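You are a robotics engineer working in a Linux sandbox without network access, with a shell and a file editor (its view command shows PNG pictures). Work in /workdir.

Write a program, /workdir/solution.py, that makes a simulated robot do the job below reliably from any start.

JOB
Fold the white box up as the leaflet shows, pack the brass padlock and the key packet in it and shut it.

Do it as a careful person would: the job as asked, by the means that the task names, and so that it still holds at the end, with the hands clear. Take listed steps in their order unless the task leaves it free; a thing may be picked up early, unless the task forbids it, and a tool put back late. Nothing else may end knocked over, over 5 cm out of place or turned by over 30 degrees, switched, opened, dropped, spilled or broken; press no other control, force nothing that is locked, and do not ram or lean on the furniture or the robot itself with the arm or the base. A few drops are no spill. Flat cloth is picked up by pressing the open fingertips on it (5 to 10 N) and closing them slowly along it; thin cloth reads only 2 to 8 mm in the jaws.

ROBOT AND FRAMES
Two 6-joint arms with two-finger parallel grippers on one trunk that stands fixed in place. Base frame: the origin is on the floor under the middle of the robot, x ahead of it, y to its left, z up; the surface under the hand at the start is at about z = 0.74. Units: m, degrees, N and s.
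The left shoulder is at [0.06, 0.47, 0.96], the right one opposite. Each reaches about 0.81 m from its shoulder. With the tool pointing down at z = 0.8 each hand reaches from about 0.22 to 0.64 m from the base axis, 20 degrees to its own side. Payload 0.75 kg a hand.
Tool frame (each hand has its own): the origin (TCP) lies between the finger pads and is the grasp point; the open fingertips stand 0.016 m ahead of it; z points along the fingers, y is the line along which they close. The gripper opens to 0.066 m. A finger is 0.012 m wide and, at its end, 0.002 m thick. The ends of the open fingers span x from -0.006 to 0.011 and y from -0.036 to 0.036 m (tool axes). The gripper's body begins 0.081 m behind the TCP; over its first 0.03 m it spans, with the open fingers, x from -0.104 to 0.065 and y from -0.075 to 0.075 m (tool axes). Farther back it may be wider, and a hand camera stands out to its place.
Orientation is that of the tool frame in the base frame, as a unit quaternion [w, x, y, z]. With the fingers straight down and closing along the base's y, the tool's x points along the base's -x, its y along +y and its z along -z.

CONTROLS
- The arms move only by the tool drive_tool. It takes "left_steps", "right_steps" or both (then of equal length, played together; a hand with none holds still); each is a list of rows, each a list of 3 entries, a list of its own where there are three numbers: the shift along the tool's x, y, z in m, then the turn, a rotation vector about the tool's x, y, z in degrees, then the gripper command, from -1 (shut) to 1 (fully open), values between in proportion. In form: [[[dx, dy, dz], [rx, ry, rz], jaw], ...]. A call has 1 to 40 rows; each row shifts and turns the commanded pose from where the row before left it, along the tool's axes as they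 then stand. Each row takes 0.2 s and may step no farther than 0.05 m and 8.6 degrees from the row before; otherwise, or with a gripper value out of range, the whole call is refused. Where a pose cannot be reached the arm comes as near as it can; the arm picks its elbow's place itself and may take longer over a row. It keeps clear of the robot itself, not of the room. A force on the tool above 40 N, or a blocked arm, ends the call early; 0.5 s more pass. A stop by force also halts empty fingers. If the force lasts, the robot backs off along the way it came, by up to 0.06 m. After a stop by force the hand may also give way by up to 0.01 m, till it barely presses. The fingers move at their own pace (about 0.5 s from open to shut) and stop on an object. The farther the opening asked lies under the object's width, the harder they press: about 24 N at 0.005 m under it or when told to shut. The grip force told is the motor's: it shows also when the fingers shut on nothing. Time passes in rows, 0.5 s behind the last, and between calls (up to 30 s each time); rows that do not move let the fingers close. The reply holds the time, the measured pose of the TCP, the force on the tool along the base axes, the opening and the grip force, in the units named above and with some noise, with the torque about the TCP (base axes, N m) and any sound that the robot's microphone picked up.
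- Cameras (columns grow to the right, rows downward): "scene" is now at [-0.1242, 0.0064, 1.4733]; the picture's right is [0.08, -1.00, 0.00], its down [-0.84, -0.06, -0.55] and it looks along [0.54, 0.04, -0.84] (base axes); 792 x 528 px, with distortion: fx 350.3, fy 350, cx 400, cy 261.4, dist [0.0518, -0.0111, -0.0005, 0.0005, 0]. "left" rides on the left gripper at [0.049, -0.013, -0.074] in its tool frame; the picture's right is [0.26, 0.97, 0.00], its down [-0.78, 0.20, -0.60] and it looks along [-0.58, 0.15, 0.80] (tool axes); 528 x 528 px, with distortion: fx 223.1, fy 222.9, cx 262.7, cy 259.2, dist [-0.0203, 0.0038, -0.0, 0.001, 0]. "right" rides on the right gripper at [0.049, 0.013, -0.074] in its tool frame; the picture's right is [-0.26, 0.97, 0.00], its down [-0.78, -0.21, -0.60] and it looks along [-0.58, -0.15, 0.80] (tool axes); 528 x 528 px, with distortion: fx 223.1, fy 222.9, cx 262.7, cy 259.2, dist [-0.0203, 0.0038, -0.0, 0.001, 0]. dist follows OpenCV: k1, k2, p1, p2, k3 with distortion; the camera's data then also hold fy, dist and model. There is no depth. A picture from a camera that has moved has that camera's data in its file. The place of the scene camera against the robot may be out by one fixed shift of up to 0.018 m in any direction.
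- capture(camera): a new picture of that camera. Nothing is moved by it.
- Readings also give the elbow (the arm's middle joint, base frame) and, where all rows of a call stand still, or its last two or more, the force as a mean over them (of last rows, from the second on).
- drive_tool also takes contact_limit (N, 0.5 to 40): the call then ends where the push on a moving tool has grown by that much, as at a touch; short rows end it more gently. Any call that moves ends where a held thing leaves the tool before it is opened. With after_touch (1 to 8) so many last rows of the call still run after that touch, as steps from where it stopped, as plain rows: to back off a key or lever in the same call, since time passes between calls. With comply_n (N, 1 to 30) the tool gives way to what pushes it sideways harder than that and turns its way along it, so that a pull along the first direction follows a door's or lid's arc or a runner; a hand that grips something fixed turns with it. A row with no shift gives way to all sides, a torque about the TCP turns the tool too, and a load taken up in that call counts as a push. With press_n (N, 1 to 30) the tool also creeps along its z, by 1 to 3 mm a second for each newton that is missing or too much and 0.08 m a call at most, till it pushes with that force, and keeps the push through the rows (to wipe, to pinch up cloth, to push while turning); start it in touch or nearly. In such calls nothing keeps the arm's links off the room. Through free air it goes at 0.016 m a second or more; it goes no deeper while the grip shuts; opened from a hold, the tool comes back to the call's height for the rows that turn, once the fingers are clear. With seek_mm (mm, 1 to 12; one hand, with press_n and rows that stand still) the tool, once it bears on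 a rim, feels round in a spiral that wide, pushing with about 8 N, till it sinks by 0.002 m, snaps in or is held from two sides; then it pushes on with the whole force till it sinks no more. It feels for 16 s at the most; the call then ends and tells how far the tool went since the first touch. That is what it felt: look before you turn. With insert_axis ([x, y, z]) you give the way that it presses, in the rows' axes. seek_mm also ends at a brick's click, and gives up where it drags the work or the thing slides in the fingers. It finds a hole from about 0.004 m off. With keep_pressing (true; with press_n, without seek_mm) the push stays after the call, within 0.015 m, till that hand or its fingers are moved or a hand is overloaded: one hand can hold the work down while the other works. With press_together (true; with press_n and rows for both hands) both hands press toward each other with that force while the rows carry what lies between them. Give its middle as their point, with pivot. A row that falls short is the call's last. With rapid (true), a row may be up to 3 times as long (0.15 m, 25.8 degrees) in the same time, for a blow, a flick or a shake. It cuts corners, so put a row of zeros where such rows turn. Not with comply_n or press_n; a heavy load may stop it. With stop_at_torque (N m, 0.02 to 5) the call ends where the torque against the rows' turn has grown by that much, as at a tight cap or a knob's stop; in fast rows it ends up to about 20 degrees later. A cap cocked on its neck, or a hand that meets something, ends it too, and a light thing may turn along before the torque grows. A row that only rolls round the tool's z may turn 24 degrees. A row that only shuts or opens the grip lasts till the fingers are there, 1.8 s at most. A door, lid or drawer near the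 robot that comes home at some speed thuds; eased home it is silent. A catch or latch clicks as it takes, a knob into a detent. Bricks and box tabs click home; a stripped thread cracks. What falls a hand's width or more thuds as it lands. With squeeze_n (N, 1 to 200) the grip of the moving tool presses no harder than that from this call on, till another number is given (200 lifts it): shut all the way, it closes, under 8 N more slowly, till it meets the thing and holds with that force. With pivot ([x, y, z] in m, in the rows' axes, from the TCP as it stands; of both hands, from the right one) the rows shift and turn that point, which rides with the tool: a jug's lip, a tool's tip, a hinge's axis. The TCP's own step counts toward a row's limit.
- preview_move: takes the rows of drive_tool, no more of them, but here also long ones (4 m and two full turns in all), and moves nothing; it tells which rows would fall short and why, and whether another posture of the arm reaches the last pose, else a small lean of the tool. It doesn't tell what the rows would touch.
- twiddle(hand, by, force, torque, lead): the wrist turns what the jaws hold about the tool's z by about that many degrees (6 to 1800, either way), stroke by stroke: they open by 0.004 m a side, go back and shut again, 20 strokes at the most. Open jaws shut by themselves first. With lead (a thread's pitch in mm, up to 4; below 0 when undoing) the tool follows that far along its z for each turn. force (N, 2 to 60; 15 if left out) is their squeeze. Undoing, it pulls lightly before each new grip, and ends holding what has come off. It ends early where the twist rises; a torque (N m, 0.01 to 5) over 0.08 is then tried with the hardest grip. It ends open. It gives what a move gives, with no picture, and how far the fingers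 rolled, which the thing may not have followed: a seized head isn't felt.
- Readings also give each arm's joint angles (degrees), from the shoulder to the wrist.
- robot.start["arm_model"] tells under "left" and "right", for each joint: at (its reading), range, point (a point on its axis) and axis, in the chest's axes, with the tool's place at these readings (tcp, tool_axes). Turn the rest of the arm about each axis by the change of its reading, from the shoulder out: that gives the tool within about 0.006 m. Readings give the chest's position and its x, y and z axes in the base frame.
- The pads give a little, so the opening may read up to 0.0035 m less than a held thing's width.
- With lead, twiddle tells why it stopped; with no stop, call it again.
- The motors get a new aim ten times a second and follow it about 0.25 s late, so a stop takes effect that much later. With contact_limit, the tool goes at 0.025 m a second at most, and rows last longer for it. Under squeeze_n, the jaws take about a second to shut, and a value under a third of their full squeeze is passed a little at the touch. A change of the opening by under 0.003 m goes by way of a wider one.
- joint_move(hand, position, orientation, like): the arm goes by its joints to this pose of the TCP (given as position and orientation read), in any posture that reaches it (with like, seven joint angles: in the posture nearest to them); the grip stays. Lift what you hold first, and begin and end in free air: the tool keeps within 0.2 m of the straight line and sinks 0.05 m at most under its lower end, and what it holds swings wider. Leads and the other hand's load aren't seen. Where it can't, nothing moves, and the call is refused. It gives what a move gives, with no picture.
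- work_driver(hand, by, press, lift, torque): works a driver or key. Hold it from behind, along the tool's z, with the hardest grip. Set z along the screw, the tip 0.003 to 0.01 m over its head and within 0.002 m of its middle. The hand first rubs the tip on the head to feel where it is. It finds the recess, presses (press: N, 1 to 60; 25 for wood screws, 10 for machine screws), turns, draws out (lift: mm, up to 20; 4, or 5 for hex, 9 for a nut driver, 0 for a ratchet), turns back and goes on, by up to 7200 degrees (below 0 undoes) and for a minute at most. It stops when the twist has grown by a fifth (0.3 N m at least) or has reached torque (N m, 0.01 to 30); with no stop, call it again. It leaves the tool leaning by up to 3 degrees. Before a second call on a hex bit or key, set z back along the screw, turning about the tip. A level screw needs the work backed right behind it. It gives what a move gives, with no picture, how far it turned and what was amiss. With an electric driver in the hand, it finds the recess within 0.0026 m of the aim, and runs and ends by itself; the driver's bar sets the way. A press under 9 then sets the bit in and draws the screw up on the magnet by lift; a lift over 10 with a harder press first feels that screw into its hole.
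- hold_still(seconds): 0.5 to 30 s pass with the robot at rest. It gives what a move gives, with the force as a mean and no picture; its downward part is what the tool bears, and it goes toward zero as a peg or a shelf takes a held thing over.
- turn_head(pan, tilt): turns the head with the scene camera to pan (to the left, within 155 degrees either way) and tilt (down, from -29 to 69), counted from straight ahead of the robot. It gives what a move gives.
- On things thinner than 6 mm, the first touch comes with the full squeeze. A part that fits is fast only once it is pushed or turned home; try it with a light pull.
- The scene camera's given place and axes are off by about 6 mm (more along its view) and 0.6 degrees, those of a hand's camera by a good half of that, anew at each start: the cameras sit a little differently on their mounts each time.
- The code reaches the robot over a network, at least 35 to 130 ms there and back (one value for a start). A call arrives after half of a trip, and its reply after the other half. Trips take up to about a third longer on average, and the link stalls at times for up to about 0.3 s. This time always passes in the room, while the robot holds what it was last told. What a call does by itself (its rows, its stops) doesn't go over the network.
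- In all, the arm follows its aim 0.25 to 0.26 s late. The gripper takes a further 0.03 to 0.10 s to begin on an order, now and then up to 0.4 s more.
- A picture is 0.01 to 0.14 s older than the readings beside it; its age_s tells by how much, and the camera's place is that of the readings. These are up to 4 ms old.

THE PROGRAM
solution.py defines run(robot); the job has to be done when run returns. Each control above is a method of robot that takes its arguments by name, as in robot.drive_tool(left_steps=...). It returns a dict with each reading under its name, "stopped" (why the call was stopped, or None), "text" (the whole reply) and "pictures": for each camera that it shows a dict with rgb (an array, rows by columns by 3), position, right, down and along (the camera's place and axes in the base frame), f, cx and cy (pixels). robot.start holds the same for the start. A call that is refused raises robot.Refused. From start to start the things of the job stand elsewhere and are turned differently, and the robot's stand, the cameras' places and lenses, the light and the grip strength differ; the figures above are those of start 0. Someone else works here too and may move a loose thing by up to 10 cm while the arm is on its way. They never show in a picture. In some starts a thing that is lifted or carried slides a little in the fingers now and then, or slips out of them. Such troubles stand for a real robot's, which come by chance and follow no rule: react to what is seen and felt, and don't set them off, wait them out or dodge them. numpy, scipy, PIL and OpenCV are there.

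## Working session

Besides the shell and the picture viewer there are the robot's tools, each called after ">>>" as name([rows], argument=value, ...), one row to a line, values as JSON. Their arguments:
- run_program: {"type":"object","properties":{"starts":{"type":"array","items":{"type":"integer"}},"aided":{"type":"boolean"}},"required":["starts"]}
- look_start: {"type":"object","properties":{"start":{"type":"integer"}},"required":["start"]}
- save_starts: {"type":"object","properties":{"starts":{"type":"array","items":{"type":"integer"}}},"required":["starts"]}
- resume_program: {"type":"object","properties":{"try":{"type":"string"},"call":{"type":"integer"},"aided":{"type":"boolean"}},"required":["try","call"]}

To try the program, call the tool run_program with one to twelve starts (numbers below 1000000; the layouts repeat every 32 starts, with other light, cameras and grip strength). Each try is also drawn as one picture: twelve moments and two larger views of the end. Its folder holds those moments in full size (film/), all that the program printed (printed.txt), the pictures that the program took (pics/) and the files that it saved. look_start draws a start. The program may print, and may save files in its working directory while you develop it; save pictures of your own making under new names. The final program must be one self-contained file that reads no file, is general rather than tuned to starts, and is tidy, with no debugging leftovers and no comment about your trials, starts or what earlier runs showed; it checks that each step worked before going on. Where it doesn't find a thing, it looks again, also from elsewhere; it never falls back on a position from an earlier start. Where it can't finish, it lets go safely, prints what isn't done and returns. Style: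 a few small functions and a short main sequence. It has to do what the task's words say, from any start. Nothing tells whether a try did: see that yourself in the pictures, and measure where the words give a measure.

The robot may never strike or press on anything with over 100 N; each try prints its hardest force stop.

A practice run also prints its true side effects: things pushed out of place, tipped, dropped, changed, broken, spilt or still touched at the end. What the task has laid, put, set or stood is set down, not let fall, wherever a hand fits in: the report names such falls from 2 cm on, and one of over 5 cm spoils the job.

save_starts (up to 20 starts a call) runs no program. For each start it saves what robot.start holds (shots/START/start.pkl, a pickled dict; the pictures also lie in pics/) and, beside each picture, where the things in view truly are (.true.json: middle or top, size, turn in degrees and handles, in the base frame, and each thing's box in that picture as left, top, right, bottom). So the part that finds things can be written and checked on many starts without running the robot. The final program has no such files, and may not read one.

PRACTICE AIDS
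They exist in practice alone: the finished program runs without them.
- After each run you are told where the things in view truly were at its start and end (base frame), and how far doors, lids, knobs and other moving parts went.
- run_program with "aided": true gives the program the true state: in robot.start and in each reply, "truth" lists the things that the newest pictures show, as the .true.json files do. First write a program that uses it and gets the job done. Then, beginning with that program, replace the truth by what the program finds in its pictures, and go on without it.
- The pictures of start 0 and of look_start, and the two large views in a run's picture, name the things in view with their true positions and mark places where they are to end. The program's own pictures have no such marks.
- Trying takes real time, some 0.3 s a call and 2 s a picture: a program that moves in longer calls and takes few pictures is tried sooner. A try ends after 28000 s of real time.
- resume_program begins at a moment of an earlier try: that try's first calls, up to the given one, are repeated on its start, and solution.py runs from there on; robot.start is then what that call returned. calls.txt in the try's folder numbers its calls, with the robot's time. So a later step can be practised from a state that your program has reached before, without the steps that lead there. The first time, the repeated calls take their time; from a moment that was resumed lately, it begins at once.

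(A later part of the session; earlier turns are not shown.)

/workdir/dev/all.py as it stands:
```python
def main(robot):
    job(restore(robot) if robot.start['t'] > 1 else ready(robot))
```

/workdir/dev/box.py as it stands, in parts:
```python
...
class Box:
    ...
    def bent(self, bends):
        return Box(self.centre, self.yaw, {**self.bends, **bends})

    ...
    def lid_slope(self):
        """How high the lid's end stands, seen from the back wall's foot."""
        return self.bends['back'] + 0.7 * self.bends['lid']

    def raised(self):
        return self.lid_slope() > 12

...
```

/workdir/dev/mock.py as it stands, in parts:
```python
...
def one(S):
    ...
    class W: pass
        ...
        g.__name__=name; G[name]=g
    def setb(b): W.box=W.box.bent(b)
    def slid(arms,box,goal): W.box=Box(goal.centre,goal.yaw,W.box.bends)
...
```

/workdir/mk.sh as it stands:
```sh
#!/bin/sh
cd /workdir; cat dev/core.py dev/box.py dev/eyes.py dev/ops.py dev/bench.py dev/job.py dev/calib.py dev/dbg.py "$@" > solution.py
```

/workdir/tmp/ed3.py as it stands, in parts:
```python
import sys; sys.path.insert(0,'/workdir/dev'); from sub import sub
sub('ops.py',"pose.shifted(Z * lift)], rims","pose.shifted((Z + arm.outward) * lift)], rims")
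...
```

>>> run_program(starts=[38,35,42,34,29,30,54,59], aided=true)

```text
start 38: the program ran to its end; ended at 206 s after 121 calls; force stops 0; side effects: pk box is still touched; picture: runs/097_start38/film.png
truly, at the start (base frame, m): white box middle [0.529, -0.231, 0.741], turned 167.0 degrees; brass padlock middle [0.58, 0.158, 0.748], turned 39.0 degrees; white box inside top [0.529, -0.233, 0.743], turned 167.0 degrees; key packet middle [0.455, 0.067, 0.748], turned 135.0 degrees; white box right side middle [0.419, -0.206, 0.741], turned to -0.0 degrees (shut 90.0, open 0.0); white box right back ear middle [0.398, -0.302, 0.741], turned to 0.0 degrees (shut 90.0, open 0.0); white box right front ear middle [0.44, -0.111, 0.741], turned to -0.0 degrees (shut 90.0, open 0.0); white box back wall middle [0.508, -0.327, 0.741], turned to -0.0 degrees (shut 90.0, open 0.0); white box right lid wing middle [0.387, -0.399, 0.741], turned to 0.0 degrees (shut 90.0, open 0.0); white box front wall middle [0.551, -0.135, 0.741], turned to -0.0 degrees (shut 90.0, open 0.0); white box wall top middle [0.557, -0.106, 0.741], turned to -0.0 degrees (shut 90.0, open 0.0); white box inner wall middle [0.564, -0.077, 0.741], turned to -0.0 degrees (shut 90.0, open 0.0); white box lid middle [0.488, -0.418, 0.741], turned to 0.0 degrees (shut 90.0, open 0.0); white box left side middle [0.64, -0.256, 0.741], turned to -0.0 degrees (shut 90.0, open 0.0); white box left back ear middle [0.618, -0.351, 0.741], turned to 0.0 degrees (shut 90.0, open 0.0); white box left front ear middle [0.661, -0.16, 0.741], turned to -0.0 degrees (shut 90.0, open 0.0)
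truly, at the end (base frame, m): white box middle [0.518, -0.025, 0.741], turned 165.0 degrees; brass padlock middle [0.574, 0.269, 0.748], turned 92.0 degrees; white box inside top [0.517, -0.026, 0.743], turned 165.0 degrees; key packet middle [0.448, 0.267, 0.748], turned 179.0 degrees; white box back wall middle [0.492, -0.12, 0.741], turned to 0.1 degrees (shut 90.0, open 0.0); white box right front ear middle [0.434, 0.099, 0.743], turned to 0.2 degrees (shut 90.0, open 0.0); white box left side middle [0.627, -0.054, 0.742], turned to 0.3 degrees (shut 90.0, open 0.0); white box right side middle [0.408, 0.005, 0.743], turned to 2.8 degrees (shut 90.0, open 0.0); white box front wall middle [0.543, 0.07, 0.742], turned to 0.2 degrees (shut 90.0, open 0.0); white box left back ear middle [0.601, -0.148, 0.742], turned to 0.2 degrees (shut 90.0, open 0.0); white box wall top middle [0.551, 0.099, 0.742], turned to 0.0 degrees (shut 90.0, open 0.0); white box right back ear middle [0.383, -0.09, 0.743], turned to 0.2 degrees (shut 90.0, open 0.0); white box inner wall middle [0.559, 0.127, 0.742], turned to 0.0 degrees (shut 90.0, open 0.0); white box left front ear middle [0.652, 0.04, 0.742], turned to 0.3 degrees (shut 90.0, open 0.0); white box lid middle [0.468, -0.209, 0.742], turned to -0.1 degrees (shut 90.0, open 0.0); white box left lid wing middle [0.566, -0.239, 0.742], turned to 0.0 degrees (shut 90.0, open 0.0)
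truly, parts that move: white box right side turns from 90 (shut) to 0 (open) degrees: -0 at the start, -0 to 13.6 on the way, 2.8 at the end; white box right back ear turns from 90 (shut) to 0 (open) degrees: 0 at the start, 0 to 0.2 on the way, 0.2 at the end; white box right front ear turns from 90 (shut) to 0 (open) degrees: -0 at the start, -0 to 0.3 on the way, 0.2 at the end; white box back wall turns from 90 (shut) to 0 (open) degrees: -0 at the start, -0 to 0.1 on the way, 0.1 at the end; white box right lid wing turns from 90 (shut) to 0 (open) degrees: 0 at the start, 0 to 0 on the way, 0 at the end; white box front wall turns from 90 (shut) to 0 (open) degrees: -0 at the start, -0 to 0.2 on the way, 0.2 at the end; white box wall top turns from 90 (shut) to 0 (open) degrees: -0 at the start, -0 to -0 on the way, 0 at the end; white box inner wall turns from 90 (shut) to 0 (open) degrees: -0 at the start, -0 to -0 on the way, 0 at the end
CRASH t206 box 518 -25 165

start 35: the program ran to its end; ended at 305 s after 176 calls; force stops 1, the hardest at 40 N; side effects: pk box is still touched; picture: runs/097_start35/film.png
truly, at the start (base frame, m): white box middle [0.465, -0.177, 0.741], turned -12.0 degrees; brass padlock middle [0.383, 0.188, 0.748], turned -121.0 degrees; white box inside top [0.465, -0.176, 0.743], turned -12.0 degrees; key packet middle [0.607, 0.177, 0.748], turned -143.0 degrees; white box left side middle [0.354, -0.154, 0.741], turned to -0.0 degrees (shut 90.0, open 0.0); white box left back ear middle [0.375, -0.058, 0.741], turned to 0.0 degrees (shut 90.0, open 0.0); white box left front ear middle [0.334, -0.249, 0.741], turned to -0.0 degrees (shut 90.0, open 0.0); white box left lid wing middle [0.405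, 0.034, 0.741], turned to 0.0 degrees (shut 90.0, open 0.0); white box back wall middle [0.485, -0.081, 0.741], turned to -0.0 degrees (shut 90.0, open 0.0); white box lid middle [0.505, 0.01, 0.741], turned to 0.0 degrees (shut 90.0, open 0.0); white box front wall middle [0.445, -0.273, 0.741], turned to -0.0 degrees (shut 90.0, open 0.0); white box wall top middle [0.439, -0.303, 0.741], turned to -0.0 degrees (shut 90.0, open 0.0); white box lid flap middle [0.523, 0.096, 0.741], turned to 0.0 degrees (shut 90.0, open 0.0); white box inner wall middle [0.432, -0.331, 0.741], turned to -0.0 degrees (shut 90.0, open 0.0); white box right side middle [0.576, -0.201, 0.741], turned to -0.0 degrees (shut 90.0, open 0.0); white box right back ear middle [0.596, -0.105, 0.741], turned to 0.0 degrees (shut 90.0, open 0.0)
truly, at the end (base frame, m): white box middle [0.48, -0.024, 0.741], turned -17.0 degrees; brass padlock middle [0.435, -0.431, 0.748], turned 88.0 degrees; white box inside top [0.48, -0.022, 0.743], turned -17.0 degrees; key packet middle [0.549, -0.432, 0.748], turned -3.0 degrees; white box front wall middle [0.452, -0.118, 0.742], turned to 0.0 degrees (shut 90.0, open 0.0); white box left back ear middle [0.417, 0.096, 0.768], turned to -14.4 degrees (shut 90.0, open 0.0); white box left side middle [0.396, 0.001, 0.768], turned to 87.8 degrees (shut 90.0, open 0.0); white box wall top middle [0.443, -0.147, 0.742], turned to -0.0 degrees (shut 90.0, open 0.0); white box right side middle [0.588, -0.056, 0.742], turned to 0.3 degrees (shut 90.0, open 0.0); white box right front ear middle [0.56, -0.15, 0.742], turned to 0.3 degrees (shut 90.0, open 0.0); white box back wall middle [0.508, 0.07, 0.742], turned to 0.1 degrees (shut 90.0, open 0.0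); white box inner wall middle [0.435, -0.175, 0.742], turned to 0.0 degrees (shut 90.0, open 0.0); white box left front ear middle [0.361, -0.09, 0.768], turned to -14.5 degrees (shut 90.0, open 0.0); white box left lid wing middle [0.438, 0.191, 0.742], turned to 0.1 degrees (shut 90.0, open 0.0); white box right back ear middle [0.616, 0.037, 0.742], turned to 0.3 degrees (shut 90.0, open 0.0); white box lid middle [0.534, 0.159, 0.742], turned to -0.1 degrees (shut 90.0, open 0.0)
truly, parts that move: white box left side turns from 90 (shut) to 0 (open) degrees: -0 at the start, -0 to 147.4 on the way, 87.8 at the end; white box left back ear turns from 90 (shut) to 0 (open) degrees: 0 at the start, -30.1 to 0.2 on the way, -14.4 at the end; white box left front ear turns from 90 (shut) to 0 (open) degrees: -0 at the start, -30.2 to 0.4 on the way, -14.5 at the end; white box left lid wing turns from 90 (shut) to 0 (open) degrees: 0 at the start, 0 to 0.2 on the way, 0.1 at the end; white box back wall turns from 90 (shut) to 0 (open) degrees: -0 at the start, -0 to 0.1 on the way, 0.1 at the end; white box lid turns from 90 (shut) to 0 (open) degrees: 0 at the start, -0.1 to 0 on the way, -0.1 at the end; white box front wall turns from 90 (shut) to 0 (open) degrees: -0 at the start, -0 to 0.1 on the way, 0 at the end; white box wall top turns from 90 (shut) to 0 (open) degrees: -0 at the start, -0 to -0 on the way, -0 at the end
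CRASH t305 box 480 -24 343

start 42: the program ran to its end; ended at 256 s after 149 calls; force stops 0; side effects: pk box is still touched; picture: runs/097_start42/film.png
truly, at the start (base frame, m): white box middle [0.364, -0.126, 0.741], turned -17.0 degrees; brass padlock middle [0.559, 0.128, 0.748], turned -108.0 degrees; white box inside top [0.364, -0.125, 0.743], turned -17.0 degrees; key packet middle [0.355, 0.209, 0.748], turned 56.0 degrees; white box lid flap middle [0.445, 0.141, 0.741], turned to 0.0 degrees (shut 90.0, open 0.0); white box left lid wing middle [0.323, 0.089, 0.741], turned to 0.0 degrees (shut 90.0, open 0.0); white box lid middle [0.419, 0.057, 0.741], turned to 0.0 degrees (shut 90.0, open 0.0); white box right lid wing middle [0.518, 0.03, 0.741], turned to 0.0 degrees (shut 90.0, open 0.0); white box left back ear middle [0.284, 0.0, 0.741], turned to 0.0 degrees (shut 90.0, open 0.0); white box back wall middle [0.392, -0.032, 0.741], turned to -0.0 degrees (shut 90.0, open 0.0); white box left side middle [0.255, -0.094, 0.741], turned to -0.0 degrees (shut 90.0, open 0.0); white box left front ear middle [0.227, -0.187, 0.741], turned to -0.0 degrees (shut 90.0, open 0.0); white box right back ear middle [0.5, -0.066, 0.741], turned to 0.0 degrees (shut 90.0, open 0.0); white box front wall middle [0.335, -0.22, 0.741], turned to -0.0 degrees (shut 90.0, open 0.0); white box wall top middle [0.326, -0.249, 0.741], turned to -0.0 degrees (shut 90.0, open 0.0); white box inner wall middle [0.318, -0.277, 0.741], turned to -0.0 degrees (shut 90.0, open 0.0)
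truly, at the end (base frame, m): white box middle [0.4, -0.02, 0.741], turned -18.0 degrees; brass padlock middle [0.327, -0.367, 0.748], turned 0.0 degrees; white box inside top [0.4, -0.018, 0.743], turned -18.0 degrees; key packet middle [0.447, -0.382, 0.748], turned 0.0 degrees; white box left side middle [0.319, 0.007, 0.768], turned to 94.9 degrees (shut 90.0, open 0.0); white box front wall middle [0.369, -0.113, 0.741], turned to 0.0 degrees (shut 90.0, open 0.0); white box left back ear middle [0.329, 0.098, 0.77], turned to -40.9 degrees (shut 90.0, open 0.0); white box right side middle [0.507, -0.055, 0.742], turned to 0.3 degrees (shut 90.0, open 0.0); white box wall top middle [0.36, -0.141, 0.742], turned to 0.0 degrees (shut 90.0, open 0.0); white box right front ear middle [0.477, -0.147, 0.742], turned to 0.2 degrees (shut 90.0, open 0.0); white box inner wall middle [0.351, -0.169, 0.742], turned to 0.0 degrees (shut 90.0, open 0.0); white box back wall middle [0.43, 0.074, 0.741], turned to 0.1 degrees (shut 90.0, open 0.0); white box left front ear middle [0.273, -0.073, 0.77], turned to -40.9 degrees (shut 90.0, open 0.0); white box right back ear middle [0.537, 0.038, 0.742], turned to 0.2 degrees (shut 90.0, open 0.0); white box left lid wing middle [0.363, 0.197, 0.742], turned to 0.1 degrees (shut 90.0, open 0.0); white box lid middle [0.459, 0.162, 0.742], turned to -0.1 degrees (shut 90.0, open 0.0)
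truly, parts that move: white box lid flap turns from 90 (shut) to 0 (open) degrees: 0 at the start, 0 to 0 on the way, 0 at the end; white box left lid wing turns from 90 (shut) to 0 (open) degrees: 0 at the start, 0 to 0.1 on the way, 0.1 at the end; white box lid turns from 90 (shut) to 0 (open) degrees: 0 at the start, -0.1 to 0.1 on the way, -0.1 at the end; white box right lid wing turns from 90 (shut) to 0 (open) degrees: 0 at the start, 0 to 0.1 on the way, 0.1 at the end; white box left back ear turns from 90 (shut) to 0 (open) degrees: 0 at the start, -73.1 to 0.1 on the way, -40.9 at the end; white box back wall turns from 90 (shut) to 0 (open) degrees: -0 at the start, -0 to 0.1 on the way, 0.1 at the end; white box left side turns from 90 (shut) to 0 (open) degrees: -0 at the start, -0 to 159.3 on the way, 94.9 at the end; white box left front ear turns from 90 (shut) to 0 (open) degrees: -0 at the start, -73.2 to -0 on the way, -40.9 at the end
CRASH t256 box 400 -20 342

start 34: the program ran to its end; ended at 198 s after 118 calls; force stops 0; side effects: pk box is still touched; picture: runs/097_start34/film.png
truly, at the start (base frame, m): white box middle [0.469, -0.123, 0.741], turned 175.0 degrees; brass padlock middle [0.291, 0.162, 0.748], turned 54.0 degrees; white box inside top [0.469, -0.124, 0.743], turned 175.0 degrees; key packet middle [0.442, 0.141, 0.748], turned -158.0 degrees; white box right side middle [0.357, -0.112, 0.741], turned to -0.0 degrees (shut 90.0, open 0.0); white box right front ear middle [0.366, -0.015, 0.741], turned to -0.0 degrees (shut 90.0, open 0.0); white box right back ear middle [0.348, -0.209, 0.741], turned to 0.0 degrees (shut 90.0, open 0.0); white box inner wall middle [0.484, 0.034,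 0.741], turned to -0.0 degrees (shut 90.0, open 0.0); white box wall top middle [0.481, 0.005, 0.741], turned to -0.0 degrees (shut 90.0, open 0.0); white box front wall middle [0.478, -0.025, 0.741], turned to -0.0 degrees (shut 90.0, open 0.0); white box back wall middle [0.46, -0.22, 0.741], turned to -0.0 degrees (shut 90.0, open 0.0); white box right lid wing middle [0.35, -0.307, 0.741], turned to 0.0 degrees (shut 90.0, open 0.0); lever key middle [0.366, 0.477, 0.781], turned -90.0 degrees; white box lid middle [0.452, -0.313, 0.741], turned to -0.0 degrees (shut 90.0, open 0.0)
truly, at the end (base frame, m): white box middle [0.432, -0.031, 0.741], turned 171.0 degrees; brass padlock middle [0.289, 0.221, 0.748], turned 89.0 degrees; white box inside top [0.431, -0.032, 0.743], turned 171.0 degrees; key packet middle [0.469, 0.215, 0.748], turned 179.0 degrees; white box right back ear middle [0.317, -0.106, 0.769], turned to -34.1 degrees (shut 90.0, open 0.0); white box front wall middle [0.448, 0.066, 0.742], turned to 0.0 degrees (shut 90.0, open 0.0); white box right side middle [0.348, -0.017, 0.768], turned to 93.7 degrees (shut 90.0, open 0.0); white box left side middle [0.543, -0.049, 0.742], turned to 0.2 degrees (shut 90.0, open 0.0); white box wall top middle [0.452, 0.096, 0.742], turned to -0.0 degrees (shut 90.0, open 0.0); white box left front ear middle [0.559, 0.047, 0.742], turned to 0.2 degrees (shut 90.0, open 0.0); white box back wall middle [0.416, -0.128, 0.741], turned to 0.1 degrees (shut 90.0, open 0.0); white box inner wall middle [0.457, 0.125, 0.742], turned to -0.0 degrees (shut 90.0, open 0.0); white box right front ear middle [0.345, 0.076, 0.769], turned to -36.9 degrees (shut 90.0, open 0.0); white box left back ear middle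 [0.528, -0.145, 0.742], turned to 0.2 degrees (shut 90.0, open 0.0); white box right lid wing middle [0.3, -0.206, 0.742], turned to 0.1 degrees (shut 90.0, open 0.0); white box lid middle [0.401, -0.22, 0.742], turned to -0.1 degrees (shut 90.0, open 0.0)
truly, parts that move: white box right side turns from 90 (shut) to 0 (open) degrees: -0 at the start, -0 to 157.1 on the way, 93.7 at the end; white box right front ear turns from 90 (shut) to 0 (open) degrees: -0 at the start, -66.4 to 0.2 on the way, -36.9 at the end; white box right back ear turns from 90 (shut) to 0 (open) degrees: 0 at the start, -61.7 to 0.1 on the way, -34.1 at the end; white box inner wall turns from 90 (shut) to 0 (open) degrees: -0 at the start, -0 to -0 on the way, -0 at the end; white box wall top turns from 90 (shut) to 0 (open) degrees: -0 at the start, -0 to -0 on the way, -0 at the end; white box front wall turns from 90 (shut) to 0 (open) degrees: -0 at the start, -0 to -0 on the way, 0 at the end; white box back wall turns from 90 (shut) to 0 (open) degrees: -0 at the start, -0 to 0.1 on the way, 0.1 at the end; white box right lid wing turns from 90 (shut) to 0 (open) degrees: 0 at the start, 0 to 0.1 on the way, 0.1 at the end
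CRASH t198 box 432 -31 171

start 29: the program ran to its end; ended at 169 s after 103 calls; force stops 0; side effects: pk box is still touched; picture: runs/097_start29/film.png
truly, at the start (base frame, m): white box middle [0.309, -0.032, 0.741], turned 171.0 degrees; brass padlock middle [0.276, 0.332, 0.748], turned -2.0 degrees; white box inside top [0.309, -0.034, 0.743], turned 171.0 degrees; key packet middle [0.492, 0.326, 0.748], turned -65.0 degrees; white box right side middle [0.197, -0.015, 0.741], turned to -0.0 degrees (shut 90.0, open 0.0); white box front wall middle [0.324, 0.065, 0.741], turned to -0.0 degrees (shut 90.0, open 0.0); white box back wall middle [0.294, -0.13, 0.741], turned to -0.0 degrees (shut 90.0, open 0.0); white box wall top middle [0.329, 0.094, 0.741], turned to -0.0 degrees (shut 90.0, open 0.0); white box right front ear middle [0.212, 0.081, 0.741], turned to -0.0 degrees (shut 90.0, open 0.0); white box right back ear middle [0.182, -0.111, 0.741], turned to 0.0 degrees (shut 90.0, open 0.0); white box left side middle [0.421, -0.05, 0.741], turned to -0.0 degrees (shut 90.0, open 0.0); white box inner wall middle [0.333, 0.123, 0.741], turned to -0.0 degrees (shut 90.0, open 0.0); white box left front ear middle [0.436, 0.046, 0.741], turned to -0.0 degrees (shut 90.0, open 0.0); white box left back ear middle [0.406, -0.146, 0.741], turned to 0.0 degrees (shut 90.0, open 0.0); white box lid middle [0.279, -0.221, 0.741], turned to -0.0 degrees (shut 90.0, open 0.0); white box right lid wing middle [0.178, -0.209, 0.741], turned to 0.0 degrees (shut 90.0, open 0.0)
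truly, at the end (base frame, m): white box middle [0.308, -0.034, 0.741], turned 170.0 degrees; brass padlock middle [0.271, 0.283, 0.748], turned 91.0 degrees; white box inside top [0.307, -0.036, 0.743], turned 170.0 degrees; key packet middle [0.489, 0.285, 0.748], turned 2.0 degrees; white box front wall middle [0.324, 0.062, 0.741], turned to 0.0 degrees (shut 90.0, open 0.0); white box left back ear middle [0.39, -0.144, 0.769], turned to -29.1 degrees (shut 90.0, open 0.0); white box left side middle [0.392, -0.049, 0.768], turned to 92.4 degrees (shut 90.0, open 0.0); white box wall top middle [0.33, 0.092, 0.742], turned to -0.0 degrees (shut 90.0, open 0.0); white box right side middle [0.196, -0.015, 0.742], turned to 0.1 degrees (shut 90.0, open 0.0); white box right front ear middle [0.213, 0.081, 0.742], turned to 0.0 degrees (shut 90.0, open 0.0); white box back wall middle [0.291, -0.131, 0.741], turned to 0.1 degrees (shut 90.0, open 0.0); white box inner wall middle [0.335, 0.121, 0.742], turned to -0.0 degrees (shut 90.0, open 0.0); white box left front ear middle [0.423, 0.04, 0.769], turned to -32.7 degrees (shut 90.0, open 0.0); white box right back ear middle [0.179, -0.111, 0.742], turned to 0.1 degrees (shut 90.0, open 0.0); white box left lid wing middle [0.375, -0.244, 0.742], turned to -0.0 degrees (shut 90.0, open 0.0); white box lid middle [0.275, -0.223, 0.742], turned to -0.1 degrees (shut 90.0, open 0.0)
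truly, parts that move: white box right side turns from 90 (shut) to 0 (open) degrees: -0 at the start, -0 to 0.1 on the way, 0.1 at the end; white box front wall turns from 90 (shut) to 0 (open) degrees: -0 at the start, -0 to -0 on the way, 0 at the end; white box back wall turns from 90 (shut) to 0 (open) degrees: -0 at the start, -0 to 0.1 on the way, 0.1 at the end; white box wall top turns from 90 (shut) to 0 (open) degrees: -0 at the start, -0 to -0 on the way, -0 at the end; white box right front ear turns from 90 (shut) to 0 (open) degrees: -0 at the start, -0 to -0 on the way, 0 at the end; white box right back ear turns from 90 (shut) to 0 (open) degrees: 0 at the start, 0 to 0.1 on the way, 0.1 at the end; white box left side turns from 90 (shut) to 0 (open) degrees: -0 at the start, -0 to 155.1 on the way, 92.4 at the end; white box inner wall turns from 90 (shut) to 0 (open) degrees: -0 at the start, -0 to -0 on the way, -0 at the end
CRASH t169 box 308 -34 170

start 30: the program ran to its end; ended at 206 s after 129 calls; force stops 1, the hardest at 40 N; side effects: pk box is still touched; picture: runs/097_start30/film.png
truly, at the start (base frame, m): white box middle [0.362, -0.201, 0.741], turned 152.0 degrees; brass padlock middle [0.32, 0.165, 0.748], turned 98.0 degrees; white box inside top [0.361, -0.202, 0.743], turned 152.0 degrees; key packet middle [0.404, 0.125, 0.748], turned 76.0 degrees; white box front wall middle [0.408, -0.114, 0.741], turned to -0.0 degrees (shut 90.0, open 0.0); white box back wall middle [0.315, -0.287, 0.741], turned to -0.0 degrees (shut 90.0, open 0.0); white box left side middle [0.462, -0.254, 0.741], turned to -0.0 degrees (shut 90.0, open 0.0); white box right side middle [0.262, -0.147, 0.741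], turned to -0.0 degrees (shut 90.0, open 0.0); white box wall top middle [0.422, -0.088, 0.741], turned to -0.0 degrees (shut 90.0, open 0.0); white box left front ear middle [0.507, -0.168, 0.741], turned to -0.0 degrees (shut 90.0, open 0.0); white box right front ear middle [0.308, -0.062, 0.741], turned to -0.0 degrees (shut 90.0, open 0.0); white box inner wall middle [0.436, -0.062, 0.741], turned to -0.0 degrees (shut 90.0, open 0.0); white box left back ear middle [0.416, -0.34, 0.741], turned to 0.0 degrees (shut 90.0, open 0.0); white box right back ear middle [0.216, -0.234, 0.741], turned to 0.0 degrees (shut 90.0, open 0.0); white box lid middle [0.272, -0.37, 0.741], turned to -0.0 degrees (shut 90.0, open 0.0); white box left lid wing middle [0.36, -0.42, 0.741], turned to 0.0 degrees (shut 90.0, open 0.0)
truly, at the end (base frame, m): white box middle [0.379, -0.03, 0.741], turned 149.0 degrees; brass padlock middle [0.317, 0.217, 0.748], turned 88.0 degrees; white box inside top [0.378, -0.031, 0.743], turned 149.0 degrees; key packet middle [0.448, 0.216, 0.748], turned -180.0 degrees; white box left back ear middle [0.42, -0.161, 0.769], turned to -34.7 degrees (shut 90.0, open 0.0); white box front wall middle [0.429, 0.055, 0.742], turned to 0.1 degrees (shut 90.0, open 0.0); white box left side middle [0.452, -0.073, 0.768], turned to 93.9 degrees (shut 90.0, open 0.0); white box right side middle [0.282, 0.028, 0.742], turned to 0.2 degrees (shut 90.0, open 0.0); white box wall top middle [0.445, 0.08, 0.742], turned to 0.0 degrees (shut 90.0, open 0.0); white box right front ear middle [0.332, 0.112, 0.742], turned to 0.0 degrees (shut 90.0, open 0.0); white box back wall middle [0.329, -0.114, 0.742], turned to 0.1 degrees (shut 90.0, open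 0.0); white box inner wall middle [0.46, 0.106, 0.742], turned to 0.0 degrees (shut 90.0, open 0.0); white box left front ear middle [0.514, -0.003, 0.769], turned to -37.7 degrees (shut 90.0, open 0.0); white box right back ear middle [0.232, -0.056, 0.742], turned to 0.2 degrees (shut 90.0, open 0.0); white box left lid wing middle [0.368, -0.249, 0.742], turned to 0.0 degrees (shut 90.0, open 0.0); white box lid middle [0.282, -0.194, 0.742], turned to -0.1 degrees (shut 90.0, open 0.0)
truly, parts that move: white box front wall turns from 90 (shut) to 0 (open) degrees: -0 at the start, -0 to 0.1 on the way, 0.1 at the end; white box back wall turns from 90 (shut) to 0 (open) degrees: -0 at the start, -0 to 0.1 on the way, 0.1 at the end; white box left side turns from 90 (shut) to 0 (open) degrees: -0 at the start, -0 to 157.7 on the way, 93.9 at the end; white box right side turns from 90 (shut) to 0 (open) degrees: -0 at the start, -0 to 0.2 on the way, 0.2 at the end; white box wall top turns from 90 (shut) to 0 (open) degrees: -0 at the start, -0 to -0 on the way, 0 at the end; white box left front ear turns from 90 (shut) to 0 (open) degrees: -0 at the start, -68.1 to -0 on the way, -37.7 at the end; white box right front ear turns from 90 (shut) to 0 (open) degrees: -0 at the start, -0 to -0 on the way, 0 at the end; white box inner wall turns from 90 (shut) to 0 (open) degrees: -0 at the start, -0 to -0 on the way, 0 at the end
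CRASH t206 box 379 -30 149

start 54: the program ran to its end; ended at 188 s after 119 calls; force stops 0; side effects: pk box is still touched; picture: runs/097_start54/film.png
truly, at the start (base frame, m): white box middle [0.371, -0.063, 0.741], turned 179.0 degrees; brass padlock middle [0.292, 0.151, 0.748], turned 163.0 degrees; white box inside top [0.371, -0.064, 0.743], turned 179.0 degrees; key packet middle [0.486, 0.163, 0.748], turned 175.0 degrees; white box back wall middle [0.369, -0.161, 0.741], turned to -0.0 degrees (shut 90.0, open 0.0); white box right back ear middle [0.256, -0.157, 0.741], turned to 0.0 degrees (shut 90.0, open 0.0); white box right side middle [0.258, -0.06, 0.741], turned to -0.0 degrees (shut 90.0, open 0.0); white box lid middle [0.366, -0.254, 0.741], turned to -0.0 degrees (shut 90.0, open 0.0); white box right lid wing middle [0.264, -0.254, 0.741], turned to 0.0 degrees (shut 90.0, open 0.0); white box left back ear middle [0.482, -0.163, 0.741], turned to 0.0 degrees (shut 90.0, open 0.0); white box front wall middle [0.374, 0.036, 0.741], turned to -0.0 degrees (shut 90.0, open 0.0); white box left side middle [0.484, -0.065, 0.741], turned to -0.0 degrees (shut 90.0, open 0.0); white box inner wall middle [0.375, 0.095, 0.741], turned to -0.0 degrees (shut 90.0, open 0.0); white box right front ear middle [0.261, 0.038, 0.741], turned to -0.0 degrees (shut 90.0, open 0.0); white box wall top middle [0.374, 0.066, 0.741], turned to -0.0 degrees (shut 90.0, open 0.0); white box left lid wing middle [0.468, -0.26, 0.741], turned to 0.0 degrees (shut 90.0, open 0.0)
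truly, at the end (base frame, m): white box middle [0.378, -0.02, 0.741], turned 177.0 degrees; brass padlock middle [0.288, 0.283, 0.748], turned 90.0 degrees; white box inside top [0.378, -0.022, 0.743], turned 177.0 degrees; key packet middle [0.486, 0.285, 0.748], turned 179.0 degrees; white box left back ear middle [0.47, -0.12, 0.768], turned to -21.6 degrees (shut 90.0, open 0.0); white box left side middle [0.464, -0.024, 0.768], turned to 90.5 degrees (shut 90.0, open 0.0); white box front wall middle [0.383, 0.078, 0.742], turned to 0.0 degrees (shut 90.0, open 0.0); white box right side middle [0.265, -0.014, 0.742], turned to 0.2 degrees (shut 90.0, open 0.0); white box wall top middle [0.384, 0.108, 0.742], turned to -0.0 degrees (shut 90.0, open 0.0); white box right front ear middle [0.27, 0.083, 0.742], turned to 0.0 degrees (shut 90.0, open 0.0); white box back wall middle [0.373, -0.118, 0.741], turned to 0.1 degrees (shut 90.0, open 0.0); white box inner wall middle [0.385, 0.138, 0.742], turned to -0.0 degrees (shut 90.0, open 0.0); white box left front ear middle [0.481, 0.07, 0.768], turned to -25.6 degrees (shut 90.0, open 0.0); white box right back ear middle [0.26, -0.112, 0.742], turned to 0.1 degrees (shut 90.0, open 0.0); white box left lid wing middle [0.47, -0.219, 0.742], turned to 0.1 degrees (shut 90.0, open 0.0); white box lid middle [0.368, -0.211, 0.742], turned to -0.1 degrees (shut 90.0, open 0.0)
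truly, parts that move: white box back wall turns from 90 (shut) to 0 (open) degrees: -0 at the start, -0 to 0.2 on the way, 0.1 at the end; white box right back ear turns from 90 (shut) to 0 (open) degrees: 0 at the start, 0 to 0.1 on the way, 0.1 at the end; white box right side turns from 90 (shut) to 0 (open) degrees: -0 at the start, -0 to 0.2 on the way, 0.2 at the end; white box lid turns from 90 (shut) to 0 (open) degrees: -0 at the start, -0.1 to -0 on the way, -0.1 at the end; white box right lid wing turns from 90 (shut) to 0 (open) degrees: 0 at the start, 0 to 0.1 on the way, 0.1 at the end; white box left back ear turns from 90 (shut) to 0 (open) degrees: 0 at the start, -41.8 to 0.1 on the way, -21.6 at the end; white box front wall turns from 90 (shut) to 0 (open) degrees: -0 at the start, -0 to 0.1 on the way, 0 at the end; white box left side turns from 90 (shut) to 0 (open) degrees: -0 at the start, -0 to 151.7 on the way, 90.5 at the end
CRASH t188 box 378 -20 177

start 59: the program ran to its end; ended at 192 s after 106 calls; force stops 0; side effects: pk box is still touched; picture: runs/097_start59/film.png
truly, at the start (base frame, m): white box middle [0.407, -0.038, 0.741], turned -168.0 degrees; brass padlock middle [0.44, 0.208, 0.748], turned -31.0 degrees; white box inside top [0.407, -0.039, 0.743], turned -168.0 degrees; key packet middle [0.602, 0.157, 0.748], turned -13.0 degrees; white box inner wall middle [0.374, 0.117, 0.741], turned to -0.0 degrees (shut 90.0, open 0.0); white box wall top middle [0.38, 0.088, 0.741], turned to -0.0 degrees (shut 90.0, open 0.0); white box front wall middle [0.386, 0.059, 0.741], turned to -0.0 degrees (shut 90.0, open 0.0); white box left front ear middle [0.497, 0.081, 0.741], turned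 to -0.0 degrees (shut 90.0, open 0.0); white box right side middle [0.296, -0.061, 0.741], turned to -0.0 degrees (shut 90.0, open 0.0); white box right front ear middle [0.276, 0.034, 0.741], turned to -0.0 degrees (shut 90.0, open 0.0); white box right back ear middle [0.316, -0.157, 0.741], turned to 0.0 degrees (shut 90.0, open 0.0); white box back wall middle [0.427, -0.134, 0.741], turned to -0.0 degrees (shut 90.0, open 0.0); white box left side middle [0.517, -0.014, 0.741], turned to -0.0 degrees (shut 90.0, open 0.0); white box right lid wing middle [0.347, -0.249, 0.741], turned to 0.0 degrees (shut 90.0, open 0.0); white box lid middle [0.447, -0.225, 0.741], turned to 0.0 degrees (shut 90.0, open 0.0); lever key middle [0.366, 0.527, 0.781], turned -90.0 degrees
truly, at the end (base frame, m): white box middle [0.408, -0.037, 0.741], turned -167.0 degrees; brass padlock middle [0.474, 0.265, 0.748], turned -88.0 degrees; white box inside top [0.408, -0.039, 0.743], turned -167.0 degrees; key packet middle [0.325, 0.266, 0.748], turned 3.0 degrees; white box front wall middle [0.386, 0.058, 0.742], turned to 0.0 degrees (shut 90.0, open 0.0); white box right back ear middle [0.333, -0.152, 0.768], turned to -24.4 degrees (shut 90.0, open 0.0); white box right side middle [0.324, -0.056, 0.768], turned to 90.3 degrees (shut 90.0, open 0.0); white box wall top middle [0.38, 0.088, 0.742], turned to -0.0 degrees (shut 90.0, open 0.0); white box left side middle [0.518, -0.013, 0.742], turned to 0.1 degrees (shut 90.0, open 0.0); white box left front ear middle [0.497, 0.082, 0.742], turned to 0.0 degrees (shut 90.0, open 0.0); white box back wall middle [0.429, -0.133, 0.742], turned to 0.1 degrees (shut 90.0, open 0.0); white box inner wall middle [0.373, 0.116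, 0.742], turned to -0.0 degrees (shut 90.0, open 0.0); white box right front ear middle [0.291, 0.034, 0.768], turned to -24.9 degrees (shut 90.0, open 0.0); white box right lid wing middle [0.351, -0.249, 0.742], turned to -0.0 degrees (shut 90.0, open 0.0); white box left back ear middle [0.539, -0.108, 0.742], turned to 0.1 degrees (shut 90.0, open 0.0); white box lid middle [0.45, -0.224, 0.742], turned to -0.1 degrees (shut 90.0, open 0.0)
truly, parts that move: white box inner wall turns from 90 (shut) to 0 (open) degrees: -0 at the start, -0 to -0 on the way, -0 at the end; white box wall top turns from 90 (shut) to 0 (open) degrees: -0 at the start, -0 to -0 on the way, -0 at the end; white box front wall turns from 90 (shut) to 0 (open) degrees: -0 at the start, -0 to -0 on the way, 0 at the end; white box left front ear turns from 90 (shut) to 0 (open) degrees: -0 at the start, -0 to -0 on the way, 0 at the end; white box right side turns from 90 (shut) to 0 (open) degrees: -0 at the start, -0 to 151.9 on the way, 90.3 at the end; white box right front ear turns from 90 (shut) to 0 (open) degrees: -0 at the start, -48.5 to 0.1 on the way, -24.9 at the end; white box right back ear turns from 90 (shut) to 0 (open) degrees: 0 at the start, -47.1 to 0.1 on the way, -24.4 at the end; white box back wall turns from 90 (shut) to 0 (open) degrees: -0 at the start, -0 to 0.1 on the way, 0.1 at the end
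CRASH t192 box 408 -37 193
```

```bash
cd /workdir; tail -22 runs/097_start54/log.txt | cut -c1-200; tail -30 runs/097_start38/log.txt | cut -c1-200 | head -14; grep -h -B3 -A3 "stopped in" runs/097_start3[05]/log.txt | cut -c1-200
```

```text
look#103 1.00 t147 box 379 -19 178  d[ 1 -1] -0.1  
raise_side ('side', -1)
  F27 off 0 1st(-1 L=25) 2nd(-5 L=35) L=137 lf=-4 lb=-4 [-30.  28.] held L=152 lf=-48 lb=-42 [-31.  18.] F[10.  6. 20.]
Traceback (most recent call last):
  File "solution.py", line 1657, in run
    try: main(Spy(robot)); log('END', where(), angles())
         ~~~~^^^^^^^^^^^^
  File "solution.py", line 1663, in main
    job(restore(robot) if robot.start['t'] > 1 else ready(robot))
    ~~~^^^^^^^^^^^^^^^^^^^^^^^^^^^^^^^^^^^^^^^^^^^^^^^^^^^^^^^^^^
  File "solution.py", line 1575, in job
    fold_tray(bench)
    ~~~~~~~~~^^^^^^^
  File "solution.py", line 1501, in fold_tray
    fold(bench, {('side', side): 90, ('ear', side, 1): -25, ('ear', side, -1): -25}, 86, (low, high, across - nearer), raise_side, bench.arms, side)
    ~~~~^^^^^^^^^^^^^^^^^^^^^^^^^^^^^^^^^^^^^^^^^^^^^^^^^^^^^^^^^^^^^^^^^^^^^^^^^^^^^^^^^^^^^^^^^^^^^^^^^^^^^^^^^^^^^^^^^^^^^^^^^^^^^^^^^^^^^^^^^^^^
  File "solution.py", line 1482, in fold
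    bench.look(guess, *[guess.tipped()] * guess.raised(), loose=list(hoped))
                       ~~~~~~~~~~~~~~~~~^~~~~~~~~~~~~~~~
TypeError: can't multiply sequence by non-int of type 'numpy.bool'

CRASH t188 box 378 -20 177 
  found padlock 0.70 [590 266] 90 d[ 1 -2] -2
  found packet 0.84 [455  65] 47 d[1 0] 2
  grip l e[1 0 2] r[0 0 0] F[0 0 4] g42.4/32
  found packet 0.73 [448 266] 86 d[1 1] -3
  found padlock 0.68 [590 266] 90 d[ 1 -2] -2
look#91 0.99 t140 box 529 -231 167  d[-1  0] 0.4  
look#98 0.99 t151 box 529 -134 166  d[-1 -1] 0.3  
look#105 0.99 t162 box 524 -32 165  d[1 0] -0.1  
look#112 0.99 t171 box 518 -24 165  d[ 0 -1] -0.0  
raise_side ('side', 1)
  F33 off 0 1st(-1 R=14) 2nd(-3 R=3) - [-35.  19.] held - [-35.  19.] F[-16.  12.   4.]
Traceback (most recent call last):
  File "solution.py", line 1657, in run
    try: main(Spy(robot)); log('END', where(), angles())
look#86 0.98 t127 box 362 -201 152  d[0 0] 0.1  
  ! 132.5 stopped in row 6 (right hand): the force on the tool passed its limit at 40 N (the readings are from after the
  TROUBLE drag the arms were stopped: stopped in row 6 (right hand): the force on the tool passed its lim t132 box 369 -194 152  -
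look#99 0.99 t142 box 368 -194 152  d[ 0 -1] 0.0  
look#106 0.99 t153 box 377 -90 152  d[ 0 -1] 0.2  
look#113 0.96 t163 box 381 -28 151  d[0 0] 0.3  
--
  found packet 0.79 [607 181] 126 d[-3  0] -1
  found padlock 0.70 [460 -18] 177 d[0 2] -4
  grip r e[2 3 7] r[ 1 -1  0] F[-5 -5  8] g39.4/29
  ! 128.9 stopped in row 10 (right hand): the held thing left the tool; the commanded pose is now the measured one
  TROUBLE fetch the arms were stopped: stopped in row 10 (right hand): the held thing left the tool; the c t129 box 465 -177 348  -
  found padlock 0.52 [461 -49] 176 d[2 2] -9
  found packet 0.79 [607 181] 126 d[-3  0] -1
  found padlock 0.71 [458 -48] 188 d[-1  3] 3
--
  found packet 0.76 [ 555 -427] 266 d[3 1] -1
  found padlock 0.70 [ 457 -427] 90 d[3 0] 2
look#129 1.00 t206 box 465 -178 348  d[0 0] 0.4  l0.97[ 1.   0.8  0.8  0.1 -4.2 -1.8 -0. ] l1.11[ 1.1  1.   0.7 -0.  -4.2 -1.7 -0.4]
  ! 213.8 stopped in row 9 (right hand): the force on the tool passed its limit at 40 N (the readings are from after the
  TROUBLE drag the arms were stopped: stopped in row 9 (right hand): the force on the tool passed its lim t214 box 478 -159 347  -
look#142 0.99 t225 box 477 -160 347  d[0 1] 0.8  
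look#149 1.00 t236 box 482 -51 345  d[-1  0] 0.2  
look#156 1.00 t248 box 478 -24 344  d[-1  0] 0.8  
```

```bash
cd /workdir; cat > tmp/ed4.py <<'EOF'
import sys; sys.path.insert(0,'/workdir/dev'); from sub import sub
sub('box.py',"        return self.lid_slope() > 12","        return bool(self.lid_slope() > 12)")
sub('mock.py',"def setb(b): W.box=W.box.bent(b)","def setb(b): W.box=W.box.bent({k:np.float64(v) for k,v in b.items()})")
EOF
python3 tmp/ed4.py; ./mk.sh dev/all.py; OMP_NUM_THREADS=1 python3 dev/mock.py 3 22
```

```text
 3 ok t707  
22 ok t675  
```

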